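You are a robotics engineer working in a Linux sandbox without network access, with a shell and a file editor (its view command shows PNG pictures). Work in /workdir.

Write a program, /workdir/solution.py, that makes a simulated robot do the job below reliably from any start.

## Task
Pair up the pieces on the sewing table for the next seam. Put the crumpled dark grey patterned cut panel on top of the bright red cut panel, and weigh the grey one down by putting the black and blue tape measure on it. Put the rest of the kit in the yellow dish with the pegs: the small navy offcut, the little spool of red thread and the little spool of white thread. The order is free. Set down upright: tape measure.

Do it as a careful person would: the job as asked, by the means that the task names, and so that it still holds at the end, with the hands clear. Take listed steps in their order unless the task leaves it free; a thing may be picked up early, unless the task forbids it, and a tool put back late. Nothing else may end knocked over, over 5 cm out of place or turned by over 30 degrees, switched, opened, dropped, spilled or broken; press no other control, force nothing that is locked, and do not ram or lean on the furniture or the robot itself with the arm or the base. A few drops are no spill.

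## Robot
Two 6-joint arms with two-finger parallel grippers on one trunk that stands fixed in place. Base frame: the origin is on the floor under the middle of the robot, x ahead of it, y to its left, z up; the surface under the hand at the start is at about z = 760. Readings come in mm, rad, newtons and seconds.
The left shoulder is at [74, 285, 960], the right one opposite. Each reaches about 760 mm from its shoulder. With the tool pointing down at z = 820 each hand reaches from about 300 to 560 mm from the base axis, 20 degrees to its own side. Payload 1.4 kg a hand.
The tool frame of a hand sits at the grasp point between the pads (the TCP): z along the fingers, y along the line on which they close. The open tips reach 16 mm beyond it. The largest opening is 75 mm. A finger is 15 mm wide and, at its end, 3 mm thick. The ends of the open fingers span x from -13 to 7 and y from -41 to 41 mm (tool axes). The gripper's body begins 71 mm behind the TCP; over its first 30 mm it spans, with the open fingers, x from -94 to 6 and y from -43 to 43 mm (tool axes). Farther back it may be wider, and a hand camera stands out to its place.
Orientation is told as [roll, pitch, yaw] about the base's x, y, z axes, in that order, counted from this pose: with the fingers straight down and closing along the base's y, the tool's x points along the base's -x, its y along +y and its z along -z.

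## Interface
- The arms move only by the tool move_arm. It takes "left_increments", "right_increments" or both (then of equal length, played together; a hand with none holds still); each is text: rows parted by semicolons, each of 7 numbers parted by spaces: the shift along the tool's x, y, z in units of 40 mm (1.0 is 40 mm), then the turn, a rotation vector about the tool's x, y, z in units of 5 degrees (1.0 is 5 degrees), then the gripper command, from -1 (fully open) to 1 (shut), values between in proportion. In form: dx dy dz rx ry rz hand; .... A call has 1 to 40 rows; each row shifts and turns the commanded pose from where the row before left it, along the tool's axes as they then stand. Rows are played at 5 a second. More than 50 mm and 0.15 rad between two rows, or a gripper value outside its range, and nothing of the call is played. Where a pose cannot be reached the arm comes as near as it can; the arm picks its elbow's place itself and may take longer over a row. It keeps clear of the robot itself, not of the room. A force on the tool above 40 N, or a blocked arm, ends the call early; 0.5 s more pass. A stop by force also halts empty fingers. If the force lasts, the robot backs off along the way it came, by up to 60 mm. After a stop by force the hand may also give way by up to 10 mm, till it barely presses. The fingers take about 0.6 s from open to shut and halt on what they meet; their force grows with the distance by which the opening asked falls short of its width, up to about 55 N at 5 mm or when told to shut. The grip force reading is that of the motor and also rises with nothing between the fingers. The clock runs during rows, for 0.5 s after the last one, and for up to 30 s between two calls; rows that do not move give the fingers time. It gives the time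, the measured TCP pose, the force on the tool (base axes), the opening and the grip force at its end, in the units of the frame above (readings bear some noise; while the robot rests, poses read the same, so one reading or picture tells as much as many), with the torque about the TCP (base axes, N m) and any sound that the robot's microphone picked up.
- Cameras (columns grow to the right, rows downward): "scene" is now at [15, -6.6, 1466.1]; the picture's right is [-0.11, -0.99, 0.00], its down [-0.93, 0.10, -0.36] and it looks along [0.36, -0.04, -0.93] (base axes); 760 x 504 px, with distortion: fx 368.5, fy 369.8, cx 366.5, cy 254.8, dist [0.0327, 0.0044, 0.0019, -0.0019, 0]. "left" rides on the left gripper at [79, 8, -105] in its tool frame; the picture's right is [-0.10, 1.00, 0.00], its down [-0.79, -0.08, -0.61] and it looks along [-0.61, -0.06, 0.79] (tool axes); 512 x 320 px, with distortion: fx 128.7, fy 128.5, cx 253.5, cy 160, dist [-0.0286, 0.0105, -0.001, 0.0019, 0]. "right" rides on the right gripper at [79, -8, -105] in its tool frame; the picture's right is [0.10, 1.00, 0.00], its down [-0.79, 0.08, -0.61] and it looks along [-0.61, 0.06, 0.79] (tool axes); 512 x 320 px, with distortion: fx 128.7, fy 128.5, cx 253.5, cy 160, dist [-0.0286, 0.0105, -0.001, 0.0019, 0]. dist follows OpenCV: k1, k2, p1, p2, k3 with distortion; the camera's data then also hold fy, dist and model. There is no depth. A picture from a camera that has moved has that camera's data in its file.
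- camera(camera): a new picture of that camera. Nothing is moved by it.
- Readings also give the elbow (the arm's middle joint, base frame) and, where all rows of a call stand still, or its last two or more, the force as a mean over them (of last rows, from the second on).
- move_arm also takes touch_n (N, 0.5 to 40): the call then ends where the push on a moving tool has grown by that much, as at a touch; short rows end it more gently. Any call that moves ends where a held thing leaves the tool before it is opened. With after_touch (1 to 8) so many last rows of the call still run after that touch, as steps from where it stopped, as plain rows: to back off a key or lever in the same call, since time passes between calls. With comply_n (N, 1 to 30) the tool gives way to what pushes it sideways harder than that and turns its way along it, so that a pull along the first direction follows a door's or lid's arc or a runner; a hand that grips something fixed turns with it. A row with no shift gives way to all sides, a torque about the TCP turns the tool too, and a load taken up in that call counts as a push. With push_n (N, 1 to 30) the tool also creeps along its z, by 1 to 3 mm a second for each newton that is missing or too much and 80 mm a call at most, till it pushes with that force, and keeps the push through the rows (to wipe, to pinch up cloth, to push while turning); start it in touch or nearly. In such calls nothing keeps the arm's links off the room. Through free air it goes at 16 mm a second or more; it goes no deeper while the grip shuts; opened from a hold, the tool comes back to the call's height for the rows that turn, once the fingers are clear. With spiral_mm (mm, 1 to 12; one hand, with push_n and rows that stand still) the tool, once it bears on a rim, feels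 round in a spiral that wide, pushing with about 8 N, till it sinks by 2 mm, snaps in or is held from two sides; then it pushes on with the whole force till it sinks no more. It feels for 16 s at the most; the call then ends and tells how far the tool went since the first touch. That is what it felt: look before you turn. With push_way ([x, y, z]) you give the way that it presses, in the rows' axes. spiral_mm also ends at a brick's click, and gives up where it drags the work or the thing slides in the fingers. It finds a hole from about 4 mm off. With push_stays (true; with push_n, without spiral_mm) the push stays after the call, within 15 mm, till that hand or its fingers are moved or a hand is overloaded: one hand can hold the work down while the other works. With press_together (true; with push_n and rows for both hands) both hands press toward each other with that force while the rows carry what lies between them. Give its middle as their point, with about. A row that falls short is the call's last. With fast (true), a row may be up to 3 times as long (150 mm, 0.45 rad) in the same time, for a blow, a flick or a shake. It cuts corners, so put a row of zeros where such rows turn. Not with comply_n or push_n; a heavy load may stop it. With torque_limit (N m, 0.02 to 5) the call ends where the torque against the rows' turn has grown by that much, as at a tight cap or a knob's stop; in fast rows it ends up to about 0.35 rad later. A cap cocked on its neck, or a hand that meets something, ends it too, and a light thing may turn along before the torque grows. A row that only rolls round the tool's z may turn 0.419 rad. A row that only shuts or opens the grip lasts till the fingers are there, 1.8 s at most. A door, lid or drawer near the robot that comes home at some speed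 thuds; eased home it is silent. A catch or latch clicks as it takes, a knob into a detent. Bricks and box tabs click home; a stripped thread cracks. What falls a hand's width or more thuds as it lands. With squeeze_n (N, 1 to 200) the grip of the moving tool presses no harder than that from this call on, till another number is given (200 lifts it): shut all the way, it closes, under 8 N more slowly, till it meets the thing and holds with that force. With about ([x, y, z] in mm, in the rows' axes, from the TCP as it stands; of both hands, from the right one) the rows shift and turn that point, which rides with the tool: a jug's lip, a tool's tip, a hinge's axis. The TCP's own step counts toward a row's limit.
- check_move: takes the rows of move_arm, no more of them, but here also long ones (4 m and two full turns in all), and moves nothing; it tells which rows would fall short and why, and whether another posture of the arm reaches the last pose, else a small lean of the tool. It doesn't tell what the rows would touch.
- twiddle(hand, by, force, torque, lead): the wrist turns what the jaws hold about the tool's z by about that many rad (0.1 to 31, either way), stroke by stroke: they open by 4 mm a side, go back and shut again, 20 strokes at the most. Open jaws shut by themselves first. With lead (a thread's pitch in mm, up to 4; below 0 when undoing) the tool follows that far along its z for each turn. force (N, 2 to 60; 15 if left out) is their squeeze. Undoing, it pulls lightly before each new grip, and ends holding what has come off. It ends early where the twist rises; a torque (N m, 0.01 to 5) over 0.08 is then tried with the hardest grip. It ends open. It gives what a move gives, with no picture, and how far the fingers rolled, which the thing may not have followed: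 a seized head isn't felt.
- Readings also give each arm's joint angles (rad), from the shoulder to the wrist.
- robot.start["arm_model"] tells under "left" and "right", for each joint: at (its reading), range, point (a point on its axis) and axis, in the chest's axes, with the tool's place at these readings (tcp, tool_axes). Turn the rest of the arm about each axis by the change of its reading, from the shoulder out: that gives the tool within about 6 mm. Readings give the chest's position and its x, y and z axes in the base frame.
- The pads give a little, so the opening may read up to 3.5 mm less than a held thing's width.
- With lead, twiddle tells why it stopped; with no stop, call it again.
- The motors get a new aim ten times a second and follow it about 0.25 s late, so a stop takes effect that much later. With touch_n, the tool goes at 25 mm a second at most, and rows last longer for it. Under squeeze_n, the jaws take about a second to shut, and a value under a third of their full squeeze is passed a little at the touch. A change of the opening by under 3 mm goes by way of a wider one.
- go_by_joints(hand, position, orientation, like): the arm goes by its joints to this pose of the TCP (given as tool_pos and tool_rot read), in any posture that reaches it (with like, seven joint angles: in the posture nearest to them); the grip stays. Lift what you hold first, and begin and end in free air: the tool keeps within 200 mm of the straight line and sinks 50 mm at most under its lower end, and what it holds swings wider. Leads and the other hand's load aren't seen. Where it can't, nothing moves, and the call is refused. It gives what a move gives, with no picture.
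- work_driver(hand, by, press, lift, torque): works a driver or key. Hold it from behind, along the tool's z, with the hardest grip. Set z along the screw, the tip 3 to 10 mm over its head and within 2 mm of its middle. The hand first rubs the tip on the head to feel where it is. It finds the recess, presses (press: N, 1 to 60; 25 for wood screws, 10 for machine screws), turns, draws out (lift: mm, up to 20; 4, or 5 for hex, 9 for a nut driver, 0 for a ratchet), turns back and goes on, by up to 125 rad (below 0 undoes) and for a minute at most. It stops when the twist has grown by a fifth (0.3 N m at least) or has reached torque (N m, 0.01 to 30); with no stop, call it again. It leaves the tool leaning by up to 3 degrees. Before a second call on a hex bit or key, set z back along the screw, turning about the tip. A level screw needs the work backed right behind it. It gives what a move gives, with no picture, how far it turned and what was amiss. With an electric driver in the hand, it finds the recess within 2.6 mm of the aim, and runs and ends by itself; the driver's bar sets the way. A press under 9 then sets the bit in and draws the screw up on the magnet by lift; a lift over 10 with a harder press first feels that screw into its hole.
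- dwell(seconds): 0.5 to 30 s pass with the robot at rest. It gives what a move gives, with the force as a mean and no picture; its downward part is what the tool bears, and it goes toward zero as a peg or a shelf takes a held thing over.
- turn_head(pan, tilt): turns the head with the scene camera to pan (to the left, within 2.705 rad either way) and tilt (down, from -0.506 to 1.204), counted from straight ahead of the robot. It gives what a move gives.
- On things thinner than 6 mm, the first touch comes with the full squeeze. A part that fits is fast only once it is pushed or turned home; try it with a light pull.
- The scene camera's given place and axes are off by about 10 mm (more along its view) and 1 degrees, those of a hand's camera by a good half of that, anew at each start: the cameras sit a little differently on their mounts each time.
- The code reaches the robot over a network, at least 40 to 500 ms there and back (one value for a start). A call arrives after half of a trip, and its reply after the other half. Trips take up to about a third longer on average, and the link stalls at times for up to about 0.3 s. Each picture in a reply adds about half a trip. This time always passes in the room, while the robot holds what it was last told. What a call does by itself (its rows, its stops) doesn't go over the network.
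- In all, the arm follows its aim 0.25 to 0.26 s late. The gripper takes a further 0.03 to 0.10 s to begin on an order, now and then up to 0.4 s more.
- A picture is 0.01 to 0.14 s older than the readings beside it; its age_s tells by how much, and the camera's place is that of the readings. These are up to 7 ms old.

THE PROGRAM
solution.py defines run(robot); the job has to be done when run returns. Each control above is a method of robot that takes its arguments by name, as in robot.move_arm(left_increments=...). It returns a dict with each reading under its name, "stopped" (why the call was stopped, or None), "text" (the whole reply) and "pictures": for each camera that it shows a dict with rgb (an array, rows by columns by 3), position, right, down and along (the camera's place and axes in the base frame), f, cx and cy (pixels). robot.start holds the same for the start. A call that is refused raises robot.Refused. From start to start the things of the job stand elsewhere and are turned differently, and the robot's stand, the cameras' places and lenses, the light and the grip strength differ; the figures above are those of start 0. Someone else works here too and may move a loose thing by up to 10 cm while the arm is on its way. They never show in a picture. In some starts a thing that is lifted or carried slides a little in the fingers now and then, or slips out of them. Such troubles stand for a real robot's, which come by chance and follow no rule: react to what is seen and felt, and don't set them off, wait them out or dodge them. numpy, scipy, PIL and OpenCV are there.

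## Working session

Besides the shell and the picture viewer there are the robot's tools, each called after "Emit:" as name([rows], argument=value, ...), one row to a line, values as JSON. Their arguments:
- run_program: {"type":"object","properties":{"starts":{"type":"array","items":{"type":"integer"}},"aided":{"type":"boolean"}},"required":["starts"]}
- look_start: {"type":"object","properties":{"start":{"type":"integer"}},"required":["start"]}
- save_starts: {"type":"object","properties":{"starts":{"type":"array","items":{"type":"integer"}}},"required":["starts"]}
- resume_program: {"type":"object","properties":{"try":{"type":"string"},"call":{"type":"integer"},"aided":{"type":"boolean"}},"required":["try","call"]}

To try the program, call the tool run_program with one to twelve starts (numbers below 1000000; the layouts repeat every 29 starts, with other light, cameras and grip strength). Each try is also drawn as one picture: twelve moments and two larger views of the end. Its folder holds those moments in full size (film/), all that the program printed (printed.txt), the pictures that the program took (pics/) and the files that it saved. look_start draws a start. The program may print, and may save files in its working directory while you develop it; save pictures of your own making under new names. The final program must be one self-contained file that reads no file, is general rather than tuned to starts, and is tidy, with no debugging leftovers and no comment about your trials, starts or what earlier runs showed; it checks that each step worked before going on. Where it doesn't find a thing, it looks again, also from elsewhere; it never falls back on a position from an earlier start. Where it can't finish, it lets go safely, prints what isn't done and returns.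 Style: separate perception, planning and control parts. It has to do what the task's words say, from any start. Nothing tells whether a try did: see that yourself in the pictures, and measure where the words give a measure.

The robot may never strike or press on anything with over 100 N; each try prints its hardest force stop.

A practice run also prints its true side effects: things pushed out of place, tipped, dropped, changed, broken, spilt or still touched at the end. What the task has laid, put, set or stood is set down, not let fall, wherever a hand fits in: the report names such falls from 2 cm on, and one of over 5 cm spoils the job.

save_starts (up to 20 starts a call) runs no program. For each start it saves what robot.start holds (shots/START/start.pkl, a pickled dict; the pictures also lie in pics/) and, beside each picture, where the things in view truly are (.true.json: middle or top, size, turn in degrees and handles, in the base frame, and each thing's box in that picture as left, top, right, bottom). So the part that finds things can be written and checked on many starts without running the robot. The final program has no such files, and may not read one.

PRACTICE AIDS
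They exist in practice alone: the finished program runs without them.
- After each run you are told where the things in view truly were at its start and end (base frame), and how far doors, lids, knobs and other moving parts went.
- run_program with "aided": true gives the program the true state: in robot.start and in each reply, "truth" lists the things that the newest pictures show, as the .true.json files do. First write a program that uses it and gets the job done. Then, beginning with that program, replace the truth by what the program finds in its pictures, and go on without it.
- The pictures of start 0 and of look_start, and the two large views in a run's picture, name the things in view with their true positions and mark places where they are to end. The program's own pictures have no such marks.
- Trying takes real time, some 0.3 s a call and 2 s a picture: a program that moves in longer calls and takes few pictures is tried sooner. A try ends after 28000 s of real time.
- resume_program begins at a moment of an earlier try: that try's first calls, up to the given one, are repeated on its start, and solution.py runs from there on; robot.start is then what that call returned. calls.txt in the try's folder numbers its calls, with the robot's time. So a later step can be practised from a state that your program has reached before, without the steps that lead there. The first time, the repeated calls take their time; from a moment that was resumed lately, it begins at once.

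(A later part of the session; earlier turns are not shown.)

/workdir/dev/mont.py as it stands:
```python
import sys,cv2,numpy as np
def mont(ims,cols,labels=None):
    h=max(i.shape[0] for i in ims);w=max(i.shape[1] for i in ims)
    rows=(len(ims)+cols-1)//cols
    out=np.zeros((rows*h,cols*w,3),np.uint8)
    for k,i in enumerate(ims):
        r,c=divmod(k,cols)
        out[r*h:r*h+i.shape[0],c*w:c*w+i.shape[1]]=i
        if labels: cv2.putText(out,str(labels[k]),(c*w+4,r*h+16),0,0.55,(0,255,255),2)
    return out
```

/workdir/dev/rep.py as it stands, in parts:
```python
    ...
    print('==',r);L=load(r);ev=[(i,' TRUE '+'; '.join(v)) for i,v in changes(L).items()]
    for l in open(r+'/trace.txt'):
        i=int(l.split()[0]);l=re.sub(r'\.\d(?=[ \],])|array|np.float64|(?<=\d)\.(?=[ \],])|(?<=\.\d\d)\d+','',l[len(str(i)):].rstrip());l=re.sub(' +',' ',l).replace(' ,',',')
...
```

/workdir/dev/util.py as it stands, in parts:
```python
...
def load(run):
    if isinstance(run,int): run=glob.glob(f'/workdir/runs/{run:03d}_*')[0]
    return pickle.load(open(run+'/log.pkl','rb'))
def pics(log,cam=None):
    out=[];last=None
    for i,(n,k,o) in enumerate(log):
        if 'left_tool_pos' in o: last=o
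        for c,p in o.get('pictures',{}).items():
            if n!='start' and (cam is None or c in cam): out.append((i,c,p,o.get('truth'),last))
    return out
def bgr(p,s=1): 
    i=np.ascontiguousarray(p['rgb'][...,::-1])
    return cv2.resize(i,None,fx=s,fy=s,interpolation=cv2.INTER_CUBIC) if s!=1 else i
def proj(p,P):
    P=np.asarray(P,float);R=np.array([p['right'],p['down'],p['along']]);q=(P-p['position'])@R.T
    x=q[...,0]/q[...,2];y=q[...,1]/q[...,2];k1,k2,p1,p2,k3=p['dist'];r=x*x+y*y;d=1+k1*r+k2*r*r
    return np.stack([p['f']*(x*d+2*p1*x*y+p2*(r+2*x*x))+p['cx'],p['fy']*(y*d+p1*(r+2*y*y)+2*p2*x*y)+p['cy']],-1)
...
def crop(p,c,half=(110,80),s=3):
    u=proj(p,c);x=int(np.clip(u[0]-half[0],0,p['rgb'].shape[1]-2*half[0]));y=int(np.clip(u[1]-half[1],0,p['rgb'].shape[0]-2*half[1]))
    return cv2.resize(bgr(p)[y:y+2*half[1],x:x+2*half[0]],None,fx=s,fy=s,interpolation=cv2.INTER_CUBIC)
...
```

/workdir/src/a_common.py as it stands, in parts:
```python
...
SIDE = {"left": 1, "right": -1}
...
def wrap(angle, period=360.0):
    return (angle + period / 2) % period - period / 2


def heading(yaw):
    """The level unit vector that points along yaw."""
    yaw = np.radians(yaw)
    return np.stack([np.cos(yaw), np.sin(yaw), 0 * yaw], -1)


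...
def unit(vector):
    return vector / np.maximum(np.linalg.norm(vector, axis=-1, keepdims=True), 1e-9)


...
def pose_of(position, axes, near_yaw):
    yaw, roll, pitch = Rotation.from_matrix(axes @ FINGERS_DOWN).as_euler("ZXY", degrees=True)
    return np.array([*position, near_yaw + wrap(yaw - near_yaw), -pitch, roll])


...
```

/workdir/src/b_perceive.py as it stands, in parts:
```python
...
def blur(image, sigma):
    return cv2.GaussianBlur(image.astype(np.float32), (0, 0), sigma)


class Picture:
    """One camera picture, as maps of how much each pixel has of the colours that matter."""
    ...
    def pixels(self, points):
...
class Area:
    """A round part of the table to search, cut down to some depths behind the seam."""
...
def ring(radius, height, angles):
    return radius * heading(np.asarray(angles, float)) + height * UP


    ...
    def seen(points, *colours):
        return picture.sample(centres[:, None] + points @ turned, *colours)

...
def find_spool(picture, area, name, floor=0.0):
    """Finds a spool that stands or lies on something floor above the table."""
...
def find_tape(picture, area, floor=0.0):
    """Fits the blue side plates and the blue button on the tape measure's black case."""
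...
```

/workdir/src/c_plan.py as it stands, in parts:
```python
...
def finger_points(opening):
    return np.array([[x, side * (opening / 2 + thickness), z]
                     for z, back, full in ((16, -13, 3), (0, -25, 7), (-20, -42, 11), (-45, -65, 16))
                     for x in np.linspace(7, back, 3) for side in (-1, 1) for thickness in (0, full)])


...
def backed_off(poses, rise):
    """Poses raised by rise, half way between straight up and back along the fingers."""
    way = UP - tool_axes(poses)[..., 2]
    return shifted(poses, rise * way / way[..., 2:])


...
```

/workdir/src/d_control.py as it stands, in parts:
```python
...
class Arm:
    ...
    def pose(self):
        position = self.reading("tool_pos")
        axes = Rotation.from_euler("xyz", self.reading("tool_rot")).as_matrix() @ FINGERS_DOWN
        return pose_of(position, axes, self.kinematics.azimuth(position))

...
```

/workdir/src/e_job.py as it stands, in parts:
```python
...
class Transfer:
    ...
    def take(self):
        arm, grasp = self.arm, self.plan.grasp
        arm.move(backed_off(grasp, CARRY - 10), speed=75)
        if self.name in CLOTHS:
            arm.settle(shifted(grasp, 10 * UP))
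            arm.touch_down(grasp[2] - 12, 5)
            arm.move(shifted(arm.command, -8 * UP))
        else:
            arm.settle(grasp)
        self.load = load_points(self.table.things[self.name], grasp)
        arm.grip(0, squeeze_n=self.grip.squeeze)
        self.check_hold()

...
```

```bash
cd /workdir
cat >> dev/util.py <<'E'
def toolframe(o,h):
    return np.array(o[h+'_tool_pos']),Rot.from_euler('xyz',o[h+'_tool_rot']).as_matrix()@np.diag([-1.,1,-1])
def held(pat='01*',lo=20,hi=40):
    for r in sorted(glob.glob('/workdir/runs/'+pat)):
        L=load(r)
        for i,c,p,t,o in pics(L,['left','right']):
            if lo<o[c+'_gripper_width']<hi and o[c+'_gripper_force']>5:
                P,R=toolframe(o,c)
                x=min([x for x in t if x['name'] in('thread spool','tape measure')],key=lambda x:np.linalg.norm(x['centre']-P))
                yield r.split('/')[-1],i,c,p,x,o
E
rm -f view/a.png; python - <<'E'
from dev.util import *
import dev.S as S
ims=[];lab=[]
for r,i,c,p,x,o in held():
    P,R=toolframe(o,c);d=(x['centre']-P)@R;pose=S.pose_of(P,R,0)
    print(r,i,c,'lean %.0f'%pose[4],d,'tilt',x['tilt'],o[c+'_gripper_width'])
    ims.append(cv2.resize(bgr(p)[100:200,205:305],None,fx=3,fy=3,interpolation=cv2.INTER_CUBIC));lab.append('%s %d l%.0f'%(r[9:],i,pose[4]))
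cv2.imwrite('view/a.png',mont(ims,6,lab))
E
```

```text
010_start17 124 left lean 35 [18.7  5.4 -3.6] tilt 1 24.1
010_start17 148 right lean 29 [-14.3   3.4  15.8] tilt 2 22.8
010_start21 219 left lean 49 [-4.3  6.5 11.4] tilt 2 24.5
010_start7 83 right lean 19 [-4.2 -2.5  7.1] tilt 1 25.9
010_start7 108 right lean 9 [-2.1 -3.4  2.5] tilt 1 25.2
011_start10 100 right lean 29 [11.9 -0.8  1. ] tilt 2 23.7
011_start10 123 right lean 30 [11.4 -1.1 -0.2] tilt 2 23.7
011_start13 92 right lean 10 [5.6 1.7 4. ] tilt 1 24.8
011_start13 119 right lean 15 [0.3 0.4 4. ] tilt 2 25.0
011_start22 88 right lean 30 [-2.   1.   6.3] tilt 1 25.6
011_start22 114 right lean 10 [-4.5  1.3  6.5] tilt 1 25.4
011_start25 96 right lean 14 [ 0.4 -0.2  6.3] tilt 1 25.5
011_start25 117 right lean 9 [-2.6  0.1  5. ] tilt 1 25.2
011_start5 78 right lean 19 [-2.6  0.4  7.5] tilt 1 25.7
011_start5 99 right lean 15 [-4.3 -0.2  4.1] tilt 1 25.4
011_start9 77 right lean 15 [8.7 5.3 2.6] tilt 1 24.2
011_start9 99 right lean 24 [7.8 4.2 1.8] tilt 3 24.2
```

View /workdir/view/a.png

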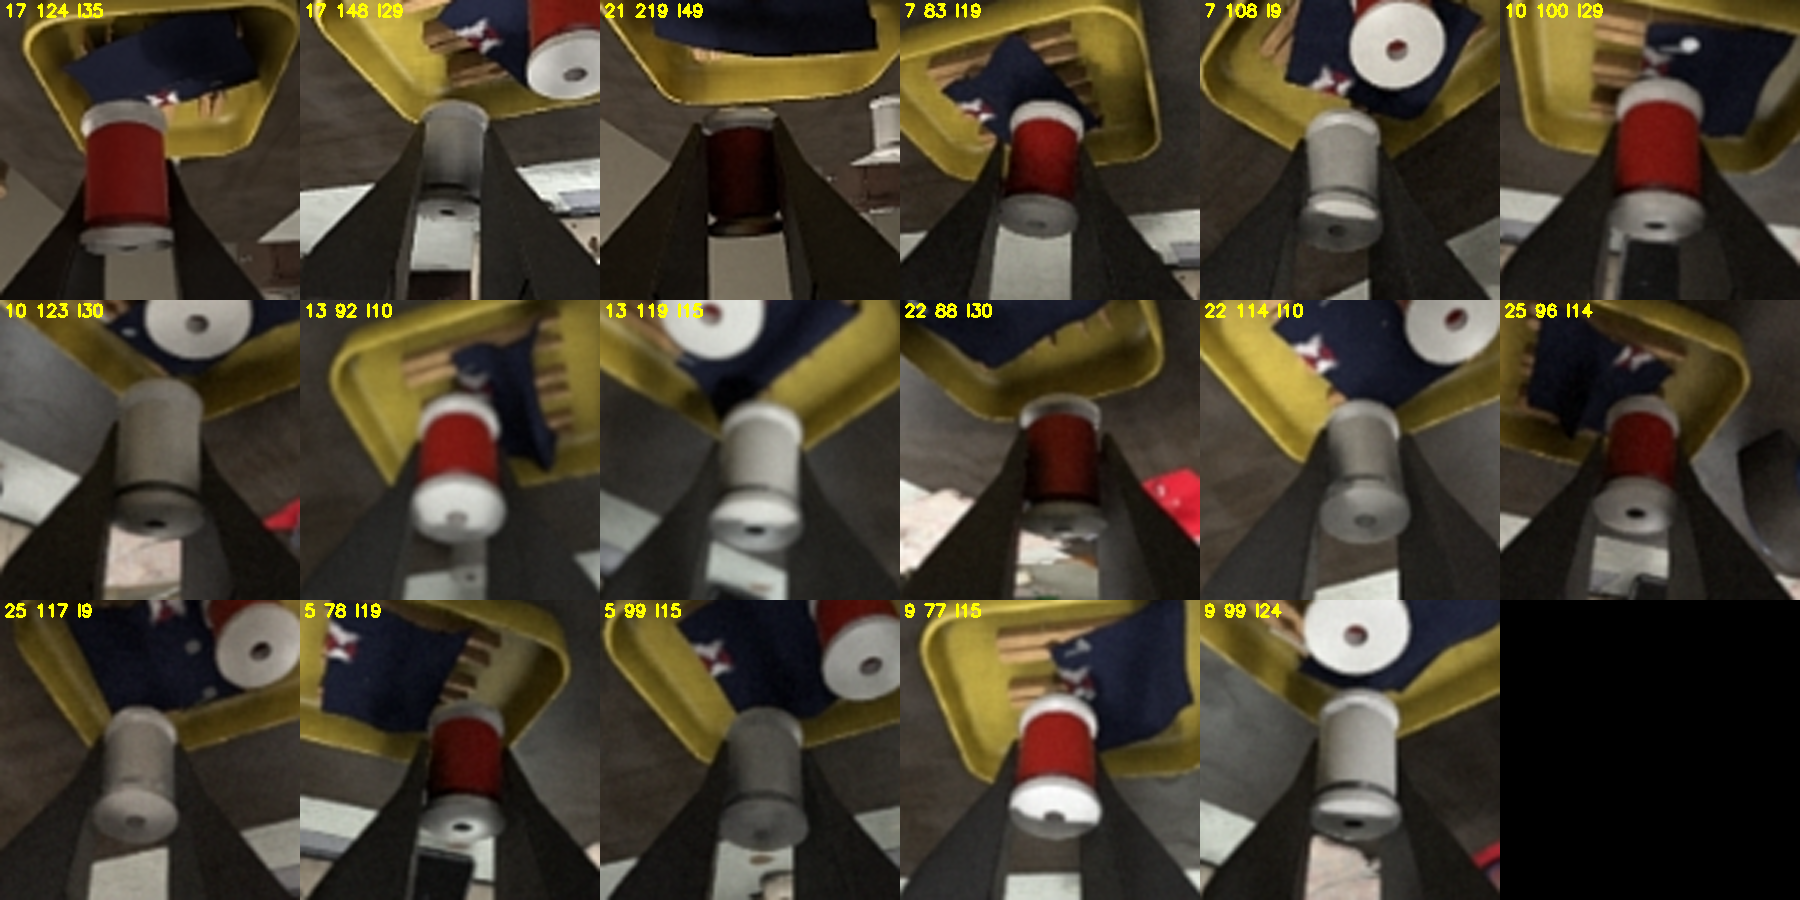

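```bash
cd /workdir && rm -f view/a.png; python - <<'E'
from dev.util import *
import dev.S as S
ims=[];lab=[]
for s in (0,1,2,3,17,21):
    st=pickle.load(open(f'shots/{s}/start.pkl','rb'))
    for h in ('left','right'):
        p=st['pictures'][h];P,R=toolframe(st,h)
        print(s,h,(p['position']-P)@R,np.round(np.array(p['along'])@R,3)*100,p['f'],p['cx'],p['cy'],st[h+'_gripper_width'])
        if s in (0,17,21):
            im=bgr(p,3)
            for u in proj(p,S.finger_points(75)@R.T+P): cv2.circle(im,tuple(np.int32((u+.5)*3)),2,(0,255,0),-1)
            ims.append(im[120*3:290*3,126*3:386*3]);lab.append(f'{s} {h}')
cv2.imwrite('view/a.png',mont(ims,2,lab))
E
```

```text
0 left [  79.     6.5 -103.9] [-60.9  -5.8  79.1] 128.7 253.5 160.0 74.9
0 right [  79.2   -8.  -105. ] [-60.9   6.   79.1] 128.7 253.5 160.0 74.9
1 left [  79.2    8.4 -104.1] [-61.   -5.9  79. ] 128.7 253.5 160.0 74.9
1 right [  79.7   -7.6 -104.9] [-61.   6.  79.] 128.7 253.5 160.0 74.9
2 left [  78.9    8.8 -104.1] [-61.   -6.1  79. ] 128.7 253.5 160.0 75.0
2 right [  79.8   -7.2 -105. ] [-61.    5.8  79. ] 128.7 253.5 160.0 75.0
3 left [  79.5    6.9 -103.8] [-61.   -5.9  79. ] 128.7 253.5 160.0 74.9
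3 right [  78.8   -8.1 -105. ] [-60.9   6.   79.1] 128.7 253.5 160.0 74.9
17 left [  79.7    8.8 -103.6] [-60.9  -6.   79.1] 128.7 253.5 160.0 75.1
17 right [  79.5   -7.7 -105. ] [-60.8   5.9  79.2] 128.7 253.5 160.0 75.1
21 left [  79.5    6.6 -103.8] [-61.   -5.9  79. ] 128.7 253.5 160.0 75.1
21 right [  79.3   -7.9 -104.8] [-61.1   5.9  79. ] 128.7 253.5 160.0 75.1
```

View /workdir/view/a.png

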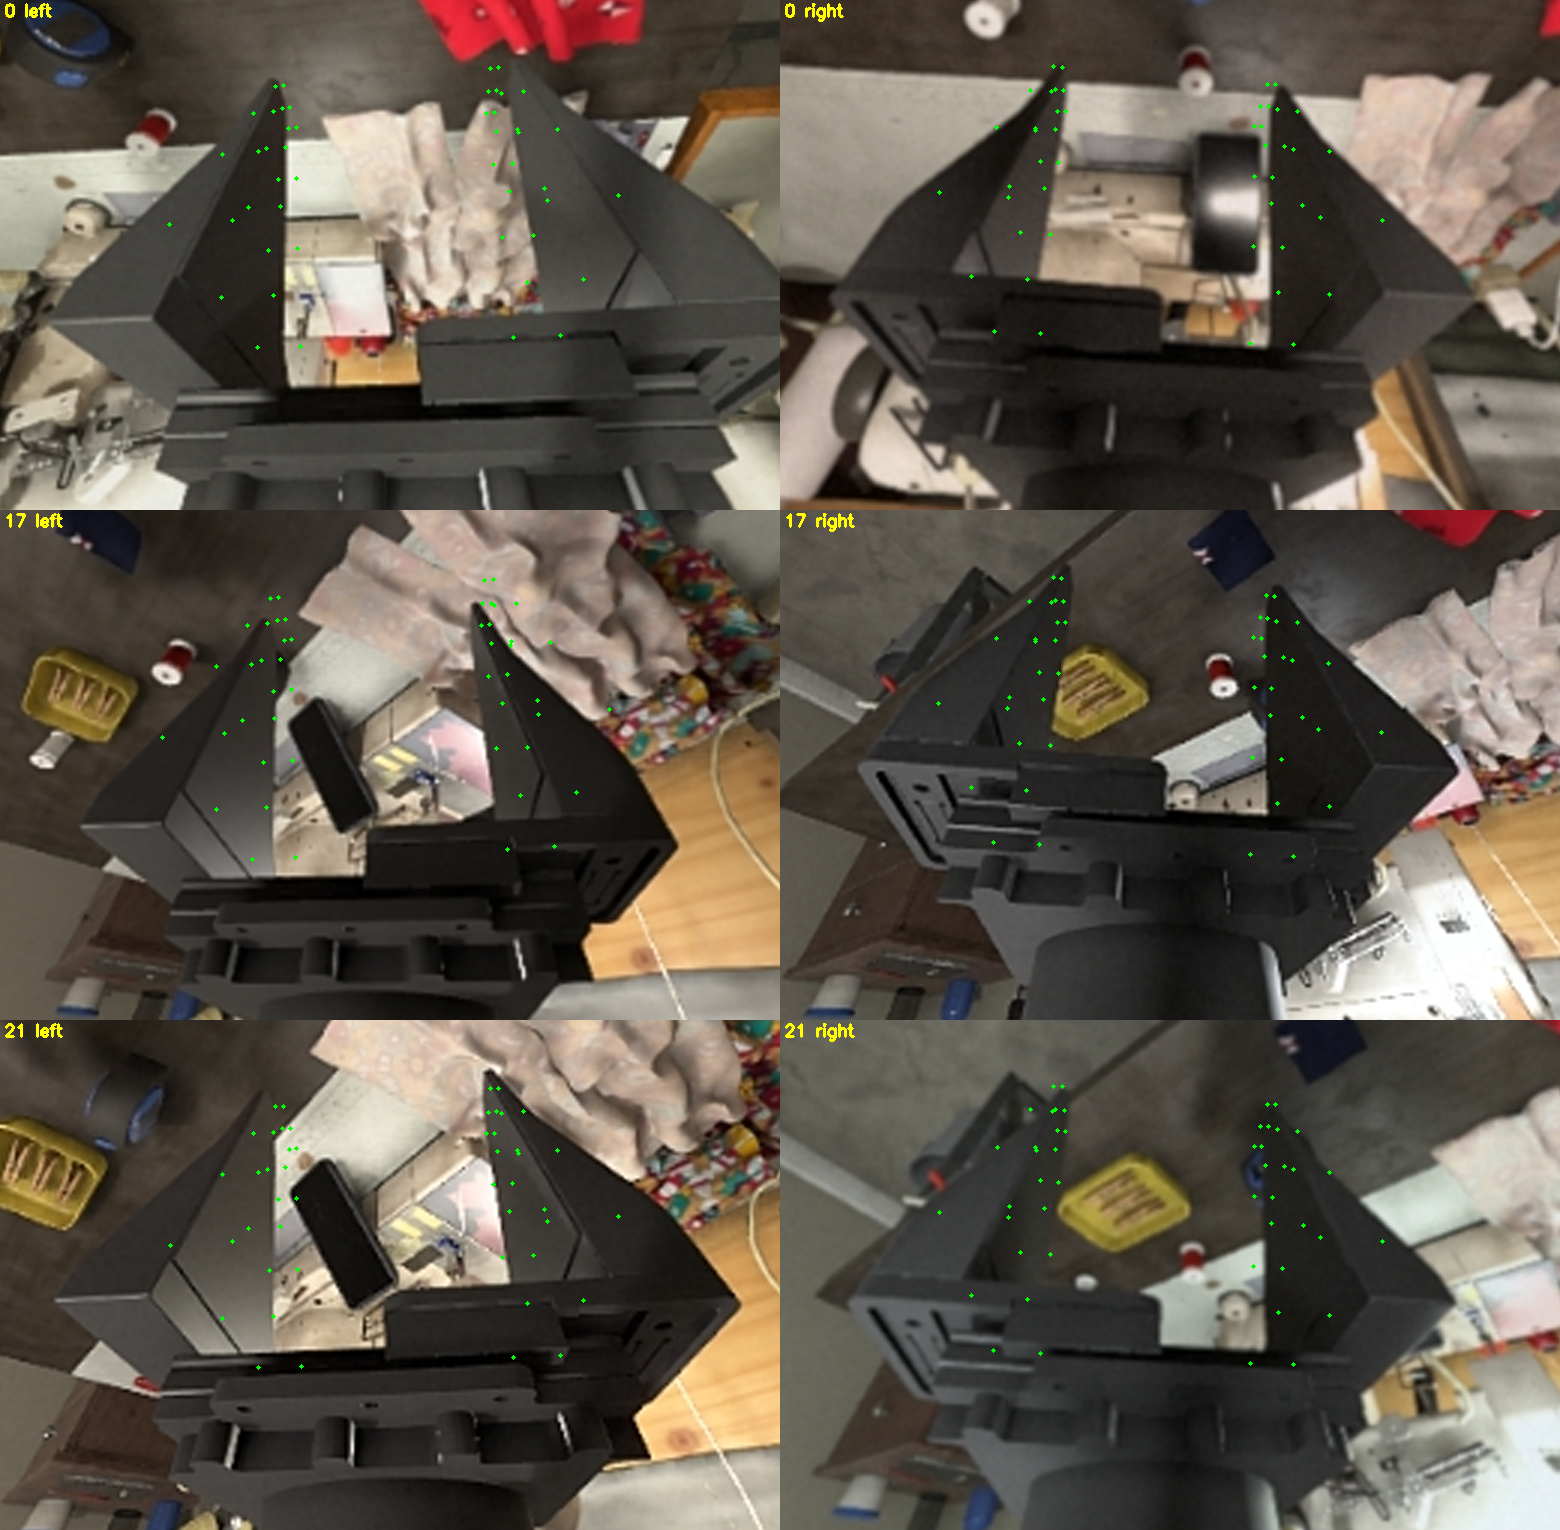

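```bash
cd /workdir && cat > dev/t_mount.py <<'E'
from dev.util import *
import dev.S as S,itertools
from scipy.optimize import least_squares,minimize
from scipy import ndimage
def cam(s,h):
    st=pickle.load(open(f'shots/{s}/start.pkl','rb'));p=dict(st['pictures'][h]);sg=S.SIDE[h]
    P,R=toolframe(st,h);p['position']=np.array([79,8*sg,-105.])
    for k in('right','down','along'): p[k]=np.array(p[k])@R
    return p
if __name__=='__main__':
  obs={(0,'left'):[(274,80),(53,321),(155,317),(512,60),None,(286,130),(286,385),(512,110),(542,310)],
  (17,'left'):[(264,110),(82,316),(163,314),(476,93),(677,334),(277,180),(274,365),(480,170),(495,310)],
  (21,'left'):[(261,73),(55,280),(149,277),(489,52),(740,283),(273,125),(273,330),(492,110),(509,260)],
  (0,'right'):[(497,85),(695,296),(605,292),(276,66),(52,297),(490,130),(490,340),(283,110),(260,270)],
  (17,'right'):[(497,75),(677,260),(593,256),(285,57),(80,256),(487,200),(487,300),None,None]}
  C={k:cam(*k) for k in obs}
  def res(v):
    g=v[:14];r=[]
    for j,(k,o) in enumerate(obs.items()):
        t=v[14+3*j:17+3*j];m=np.array([1,-S.SIDE[k[1]],1]);p=C[k];r+=list(t/8)
        pts=[g[0:3]*m,g[3:6]*m,np.array([g[6],37.5,g[7]])*m,g[0:3]*m*[1,-1,1],g[8:11]*m*[1,-1,1]]
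        for P,u in zip(pts,o):
            if u: r+=list(proj(p,P-t)-(np.array(u)/3+[126,120]-.5))
        for u,f in zip(o[5:],(1,1,-1,-1)):
            if u:
                a,b=proj(p,np.array([[g[11],37.5,0],[g[12],37.5,-45]])*m*[1,f,1]-t);d=S.unit(b-a);w=np.array(u)/3+[126,120]-.5-a;r.append(d[0]*w[1]-d[1]*w[0])
    return r
  v=least_squares(res,np.r_[7,39,16,7,57,-57,7,-57,7,57,-57,-25,-65,0,np.zeros(15)]);print(v.x[:14],v.x[14:].reshape(-1,3),v.fun)
E
python -m dev.t_mount
```

```text
[ 13.4  37.    5.4  15.8  56.3 -68.6  17.2 -69.5  20.2  52.9 -77.4  -6.9 -42.1 -83.9] [[-5.8 -4.7  7.7]
 [ 9.3  4.9  0.1]
 [-4.7  1.2  0. ]
 [ 0.9 -1.1 -0.5]
 [ 0.2 -1.4 -7.5]] [-0.7 -0.6  1.  -0.1  0.3 -0.2 -0.3  0.3  0.1  0.8  0.1 -0.4 -0.2 -0.1 -0.4  1.2  0.6  0.   0.1 -0.6 -0.1  0.9  0.3  0.8  0.  -0.7 -0.4 -0.8 -0.7  0.1  0.2  0.8 -0.6
  0.2  0.   0.6 -0.1  0.1  0.1 -0.5 -0.3  0.1  0.3  0.1  0.   0.4  0.1 -0.7  0.1  0.1 -0.1 -0.1  0.8  0.3 -0.2 -0.8  0.  -0.6  1.1  0.6 -0.4  0.8 -0.4 -0.  -0.8  0.2
  0.  -0.2 -0.9 -0.1 -0.1  0.   0.3 -0.   0.   0.1 -0.2  0.  -0.1 -0.1  0. ]
```

```bash
cd /workdir && cat > dev/t_mount.py <<'E'
from dev.util import *
import dev.S as S,itertools,os
from scipy.optimize import least_squares,minimize
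from scipy import ndimage
def cam(s,h):
    st=pickle.load(open(f'shots/{s}/start.pkl','rb'));p=dict(st['pictures'][h]);sg=S.SIDE[h]
    P,R=toolframe(st,h);p['position']=np.array([79.3,8*sg,-104.4])
    for k in('right','down','along'): p[k]=np.array(p[k])@R
    return p
def edges(g):
    o=37.5;E=[[(7,o+g[0],12),(7,o+g[1],-20)],[(7,o+g[1],-20),(7,o+g[2],-45)],[(g[3],o,5),(g[4],o,-22)],[(7,o+g[5],0),(7,o+g[6],-45)]]
    E=np.array(E,float);return np.concatenate([E,E*[1,-1,1]])
def score(P,E,T,gap):
    pts=E[:,:1]+np.linspace(0,1,12)[:,None]*(E[:,1:]-E[:,:1])
    u=P.pixels(pts-T[:,None,None]);d=u[...,-1:]-u[...,:1];n=np.stack([d[1],-d[0]])/np.linalg.norm(d,axis=0)
    a,b=[ndimage.map_coordinates(P.maps['light'],u+s*gap*n,order=1) for s in(-1,1)]
    return np.log1p(np.abs(a-b)/0.1).mean((1,2))
G=np.array(list(itertools.product(*[np.arange(-20,21,2.)]*3)));M=np.array(list(itertools.product((-1,0,1),repeat=3)))
def fit(P,E,t=None):
    ax=P.axes
    if t is None:
        T=(G*[.7,.7,1.2])@ax;t=T[score(P,E,T,1.8).argmax()]
    for s in(1,1,.6,.6,.3,.3,.15):
        T=t+s*(M*[1,1,2])@ax;v=score(P,E,T,1.);t=T[v.argmax()]
    return t,v.max()
if __name__=='__main__':
  K=[(int(s),h) for s in sorted(os.listdir('shots'),key=int) for h in S.SIDE];C=[S.Picture(cam(*k)) for k in K]
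  g=np.array([3,9,19,-17,-42,0,2.]);T=[None]*len(K)
  for it in range(4):
    F=[fit(P,edges(g),t if it==1 else None) for P,t in zip(C,T)];T=np.array([f[0] for f in F]);print(g,np.median(T,0),T.std(0),np.mean([f[1] for f in F]))
    if it==3: break
    r=minimize(lambda g:-np.mean([score(P,edges(g),t[None],1.5)[0] for P,t in zip(C,T)]),g,method='Powell',options=dict(xtol=.05,ftol=1e-3),bounds=[(x-4,x+4) for x in g]);g=r.x
  q=np.array([f[1] for f in F]);print(np.sort(q)[:12]*10);ims=[]
  for j in np.argsort(q)[[0,1,2,3,4,30]]:
    p=C[j].data;im=bgr(p,2)
    for e in edges(g): cv2.polylines(im,[np.int32(((proj(p,e-T[j])+.5)*2-.5)*16)],False,(0,255,0),1,cv2.LINE_AA,4)
    ims.append(np.uint8(255*(im[120*2:270*2,126*2:386*2]/255)**.7))
  cv2.imwrite('view/a.png',mont(ims,3,[K[j] for j in np.argsort(q)[[0,1,2,3,4,30]]]))
  pickle.dump((K,T,g),open('view/mount.pkl','wb'))
E
rm -f view/a.png; time python -m dev.t_mount
```

```text
[  3.   9.  19. -17. -42.   0.   2.] [-3.6  0.7  6.8] [4.9 3.7 6.9] 1.3039451
[  0.9   9.1  19.8 -17.8 -38.   -1.    1.5] [-4.1  0.5  7.4] [4.7 3.7 6.5] 1.451657
[  0.7   9.1  20.1 -19.2 -36.5  -1.2   1.4] [-4.4  0.5  8. ] [4.3 3.5 6.2] 1.4605424
[  0.6   9.3  20.2 -19.7 -36.8  -1.2   1.3] [-4.3  0.5  8.1] [4.3 3.5 6.4] 1.4634421
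[10.9 11.  11.7 11.9 12.  12.  12.  12.4 12.5 12.7 12.7 12.8]
real	0m35.355s
user	0m31.946s
sys	0m3.479s
```

View /workdir/view/a.png

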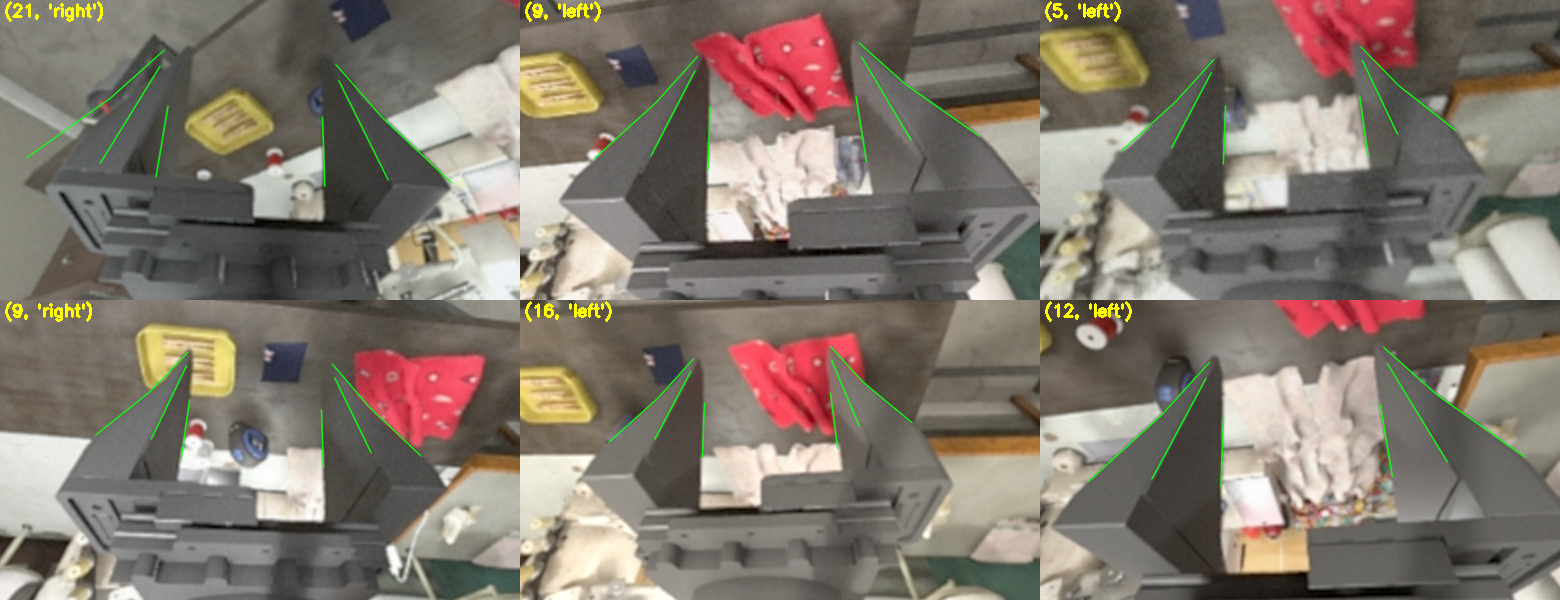

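```bash
cd /workdir && python - <<'E'
from dev.t_mount import *
K,T,g=pickle.load(open('view/mount.pkl','rb'));m=np.array([-4.3,0,8.1])
for r in sorted(glob.glob('runs/011*'))[:4]:
    L=load(r);s=int(r.split('start')[1]);seen={}
    for i,c,p,t,o in pics(L,['right']):
        w=o[c+'_gripper_width'];key=round(w/10)
        if seen.get(key,0)>=2: continue
        seen[key]=seen.get(key,0)+1
        p=dict(p);P,R=toolframe(o,c);p['position']=np.array([79.3,8*S.SIDE[c],-104.4])
        for k in('right','down','along'): p[k]=np.array(p[k])@R
        E=edges(g);E[...,1]+=np.sign(E[...,1])*(w-75)/2
        t,q=fit(S.Picture(p),E);print(s,'w%.0f'%w,t-T[K.index((s,c))],'%.1f'%q,end=' | ')
    print()
print()
for r,i,c,p,x,o in held():
    P,R=toolframe(o,c);pose=S.pose_of(P,R,0);s=int(r.split('start')[1]);t=R@(T[K.index((s,c))]-m)
    ah=S.heading(pose[3]);d=(x['centre']-P)@ah-0.15*pose[4]
    v=-(p['position']-P)-(S.backed_off(pose,50)-pose)[:3]-5*S.UP
    pred=(t-v*t[2]/v[2])
    print(r[9:],i,'lean %.0f'%pose[4],'ahead %.0f pred %.0f'%(d,pred@ah),' side pred %.0f'%(pred@S.heading(pose[3]+90)),o[c+'_gripper_width'])
E
```

```text
10 w75 [ 0.3 -0.  -0.2] 2.0 | 10 w75 [ 0.2  0.1 -0.2] 1.9 | 10 w42 [-1.9 -0.4  2. ] 1.2 | 10 w42 [-1.8  0.   1.4] 1.2 | 10 w2 [-0.1 -0.6 -5. ] 1.5 | 10 w60 [-0.8 -0.3  0.6] 1.6 | 10 w60 [ 0.  -0.1 -1.5] 1.8 | 10 w24 [-5.2  0.5  8.7] 1.8 | 10 w24 [-3.9  0.1  5.3] 1.8 | 
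13 w75 [ 0.1 -0.   0.1] 1.5 | 13 w75 [ 0.1 -0.2 -0.1] 1.6 | 13 w42 [-3.3  0.1  4.4] 1.4 | 13 w42 [-1.9 -0.   0.2] 1.2 | 13 w2 [-9.   0.5  8. ] 1.2 | 13 w60 [-0.  -0.5 -2.5] 1.2 | 13 w60 [ 0.1 -0.7 -2.4] 1.2 | 13 w25 [-6.1  0.6  9.8] 1.2 | 13 w25 [-3.   0.4  2.2] 1.4 | 
22 w42 [-2.9  0.9  5. ] 1.5 | 22 w42 [-1.2  0.9  0.5] 1.5 | 22 w2 [ 21.   -3.6 -40.2] 1.3 | 22 w60 [-0.7  0.5  1. ] 1.7 | 22 w60 [-0.4  0.7  0.4] 1.7 | 22 w26 [-1.4  0.9 -0.4] 1.8 | 22 w25 [-3.1  1.2  2.3] 1.3 | 
25 w75 [-0.1  0.1  0.3] 1.9 | 25 w75 [0.1 0.1 0.1] 1.9 | 25 w42 [-1.5 -0.   0.4] 1.4 | 25 w42 [-0.9  0.2 -0.7] 1.4 | 25 w2 [-5.9 -1.6 10.2] 1.3 | 25 w60 [ 0.2  0.2 -0.2] 2.0 | 25 w60 [ 0.6  0.2 -1.5] 1.9 | 25 w26 [-5.5  0.4  8.6] 1.8 | 25 w25 [-6.7  0.5  9.5] 1.4 | 

17 124 lean 35 ahead -23 pred -14  side pred 6 24.1
17 148 lean 29 ahead 16 pred 7  side pred -1 22.8
21 219 lean 49 ahead 4 pred 18  side pred 1 24.5
7 83 lean 19 ahead 3 pred -2  side pred 2 25.9
7 108 lean 9 ahead 1 pred -2  side pred 2 25.2
10 100 lean 29 ahead -14 pred 6  side pred -1 23.7
10 123 lean 30 ahead -14 pred 6  side pred -1 23.7
13 92 lean 10 ahead -6 pred -2  side pred -2 24.8
13 119 lean 15 ahead -1 pred -2  side pred -2 25.0
22 88 lean 30 ahead 0 pred 6  side pred -6 25.6
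22 114 lean 10 ahead 4 pred 4  side pred -6 25.4
25 96 lean 14 ahead -1 pred -1  side pred 4 25.5
25 117 lean 9 ahead 2 pred -1  side pred 4 25.2
5 78 lean 19 ahead 2 pred -2  side pred -5 25.7
5 99 lean 15 ahead 3 pred -2  side pred -5 25.4
9 77 lean 15 ahead -10 pred -2  side pred -1 24.2
9 99 lean 24 ahead -10 pred -3  side pred -2 24.2
```

```bash
cd /workdir && cat > dev/t_range.py <<'E'
from dev.t_mount import *
K,T,g=pickle.load(open('view/mount.pkl','rb'));m=np.array([-4.3,0,8.1])
def outline(P,C,gap):
    view=S.unit(P.position-C);side=S.unit(np.cross(S.UP,view));turned=np.stack([np.cross(side,S.UP),side,0*side+S.UP],1)
    arc=np.linspace(-90,90,13);caps=S.ring(14+gap,-21.5-gap*S.heading(arc)[:,:1],arc);fl=S.ring(12.7+gap,np.linspace(-13,9,8)[:,None],[85])
    fl2=fl*[1,-1,1]
    return C[:,None]+np.concatenate([caps,-caps,fl,fl2])@turned
def sc(P,C):
    a,b=[np.array([ndimage.map_coordinates(P.rgb[k],P.pixels(outline(P,C,gp)),order=1) for k in range(3)]) for gp in(-1,1)]
    return np.sqrt(np.linalg.norm(a-b,axis=0)).mean(-1)
def fit3(P,c):
    P.rgb=S.blur(P.data['rgb'],.6).transpose(2,0,1)
    v=S.unit(c-P.position);s=S.unit(np.cross(v,S.UP));ax=np.array([s,np.cross(s,v),v])
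    C=c+np.array(list(itertools.product(np.arange(-3,3.1,1),np.arange(-4,4.1,1),np.arange(-32,33,4.))))@ax;c=C[sc(P,C).argmax()]
    for k in(.6,.6,.3,.3,.15):
        C=c+k*(M*[1,1,5])@ax;v=sc(P,C);c=C[v.argmax()]
    return c,v.max()
if __name__=='__main__':
  for r,i,c,p,x,o in held():
    L=load('runs/'+r);s=int(r.split('start')[1]);t=T[K.index((s,c))]-m
    name=[l for l in open('runs/'+r+'/trace.txt') if 'STEP' in l and int(l.split()[0])<i][-1].split('STEP ')[1].split(' Plan')[0]
    j=max(k for k in range(i) if 'squeeze_n' in L[k][1]);Pg,Rg=toolframe(L[j][2],c);pose=S.pose_of(Pg,Rg,0);A=np.array([S.heading(pose[3]),S.heading(pose[3]+90),S.UP])
    P0,R0=toolframe(o,c);print(r[9:].ljust(2),name[0],'l%2.0f'%pose[4],o[c+'_gripper_width'],'read',(A@Rg@((x['centre']-P0)@R0)).round(),end=' ')
    for k,cc,pp,tt,oo in [q for q in pics(L,[c]) if q[0]<j][-2:]:
        P=S.Picture(pp,toolframe(oo,c)[1]@t);f=S.find_spool(P,S.Area(Pg,50),name)
        if f is None: print('| none',end='');continue
        c3,q=fit3(P,f.centre);print('| plane %3.0f'%(A@(f.centre-Pg))[0],(A@(c3-Pg)).round(),end=' ')
    P=S.Picture(p,R0@t);c3,q=max((fit3(P,P0+R0@np.array([0,0,4.])+dz*S.UP) for dz in(-5,0,5)),key=lambda f:f[1]);print('| held',(A@Rg@((c3-P0)@R0)).round())
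E
python -m dev.t_range
```

```text
17 r l35 24.1 read [-17.   5.  -8.] | plane -11 [-11.   8.  -6.] | plane -13 [-11.   7.  -6.] | held [-15.  -0.  -4.]
17 w l30 22.8 read [20.  3. -6.] | plane  13 [ 18.  -1. -12.] | plane  11 [ 18.  -1. -11.] | held [ 23.   3. -11.]
21 r l50 24.5 read [12.  7. -4.] | plane  33 [18. -0.  2.] | plane  30 [16.  2.  2.] | held [11. -2.  4.]
7  r l21 25.9 read [ 6. -2. -5.] | plane   1 [ 3.  4. -9.] | plane   0 [  4.   3. -10.] | held [ 6.  1. -9.]
7  w l10 25.2 read [ 2. -3. -2.] | plane  -1 [-3.  2. -2.] | plane   1 [-1.  2. -2.] | held [ 3.  2. -4.]
10 r l31 23.7 read [-10.  -1.  -7.] | plane   8 [-0. -3.  1.] | plane   5 [-3. -3.  0.] | held [-10.   1.   3.]
10 w l31 23.7 read [-10.  -1.  -6.] | plane  12 [ 1. -1.  1.] | plane   6 [-3. -2.  1.] | held [-10.   1.   2.]
13 r l10 24.8 read [-5.  2. -5.] | none| plane  -2 [-3. -3. -7.] | held [-2.  2. -7.]
13 w l16 25.0 read [ 1.  0. -4.] | plane   1 [ 1. -3. -4.] | plane  -1 [ 1. -2. -6.] | held [ 2.  4. -7.]
22 r l30 25.6 read [ 5.  1. -4.] | plane  10 [ 8. -7. -5.] | plane   9 [ 9. -7. -6.] | held [ 6. -1. -3.]
22 w l10 25.4 read [ 6.  1. -6.] | plane   7 [ 6. -7. -6.] | plane   7 [ 6. -6. -7.] | held [ 6.  1. -7.]
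25 r l15 25.5 read [ 1. -0. -6.] | plane   2 [  3.   4. -10.] | plane   1 [ 1.  3. -8.] | held [ 1.  1. -8.]
25 w l10 25.2 read [ 3.  0. -4.] | plane   3 [ 2.  4. -4.] | plane   3 [ 2.  4. -4.] | held [ 3.  1. -5.]
5  r l21 25.7 read [ 5.  0. -6.] | plane   3 [  3.  -4. -11.] | plane   2 [  4.  -5. -11.] | held [13.  2. -7.]
5  w l15 25.4 read [ 5. -0. -3.] | plane   0 [ 1. -5. -5.] | plane   0 [ 3. -5. -6.] | held [ 4.  1. -6.]
9  r l16 24.2 read [-8.  5. -5.] | plane   1 [-0.  1. -3.] | plane   0 [-1. -1. -4.] | held [-12.   0.  16.]
9  w l25 24.2 read [-6.  4. -5.] | plane  -0 [-5. -3. -2.] | plane   0 [-6. -3. -3.] | held [-12.   1.   3.]
```

```bash
cd /workdir
cat >> dev/util.py <<'E'
def steps(r):
    return [(int(l.split()[0]),l.split('STEP ')[1].split(' Plan')[0]) for l in open(r+'/trace.txt') if ' STEP ' in l]
def handviews(name,pat='0[01][90-9]_*'):
    import os
    for r in sorted(glob.glob('/workdir/runs/'+pat)):
        if not os.path.exists(r+'/trace.txt'): continue
        L=load(r);st=steps(r)
        for i,c,p,t,o in pics(L,['left','right']):
            b=[s for s in st if s[0]<i]
            if b and b[-1][1]==name and not any('scene' in L[k][2].get('pictures',{}) for k in range(b[-1][0]+1,i)): yield r.split('/')[-1],i,c,p,t,o
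E
rm -f view/a.png; python - <<'E'
from dev.util import *
import dev.S as S
ims=[];lab=[];n={}
for r,i,c,p,t,o in handviews('tape measure'):
    x=[x for x in t if x['name']=='tape measure']
    n[r]=n.get(r,0)+1
    if not x or n[r]>2: continue
    x=x[0];f=S.find_tape(S.Picture(p),S.Area(np.array(x['centre']),135));P,R=toolframe(o,c);pose=S.pose_of(P,R,0)
    ims.append(np.uint8(255*(crop(p,x['centre'],(42,45),3)/255)**.75));lab.append('%s %d y%.0f l%.0f q%.2f'%(r[9:],i,S.wrap(x['yaw']-pose[3]),pose[4],f.quality if f else 0))
cv2.imwrite('view/a.png',mont(ims,7,lab))
E
```

```text
(no output)
```

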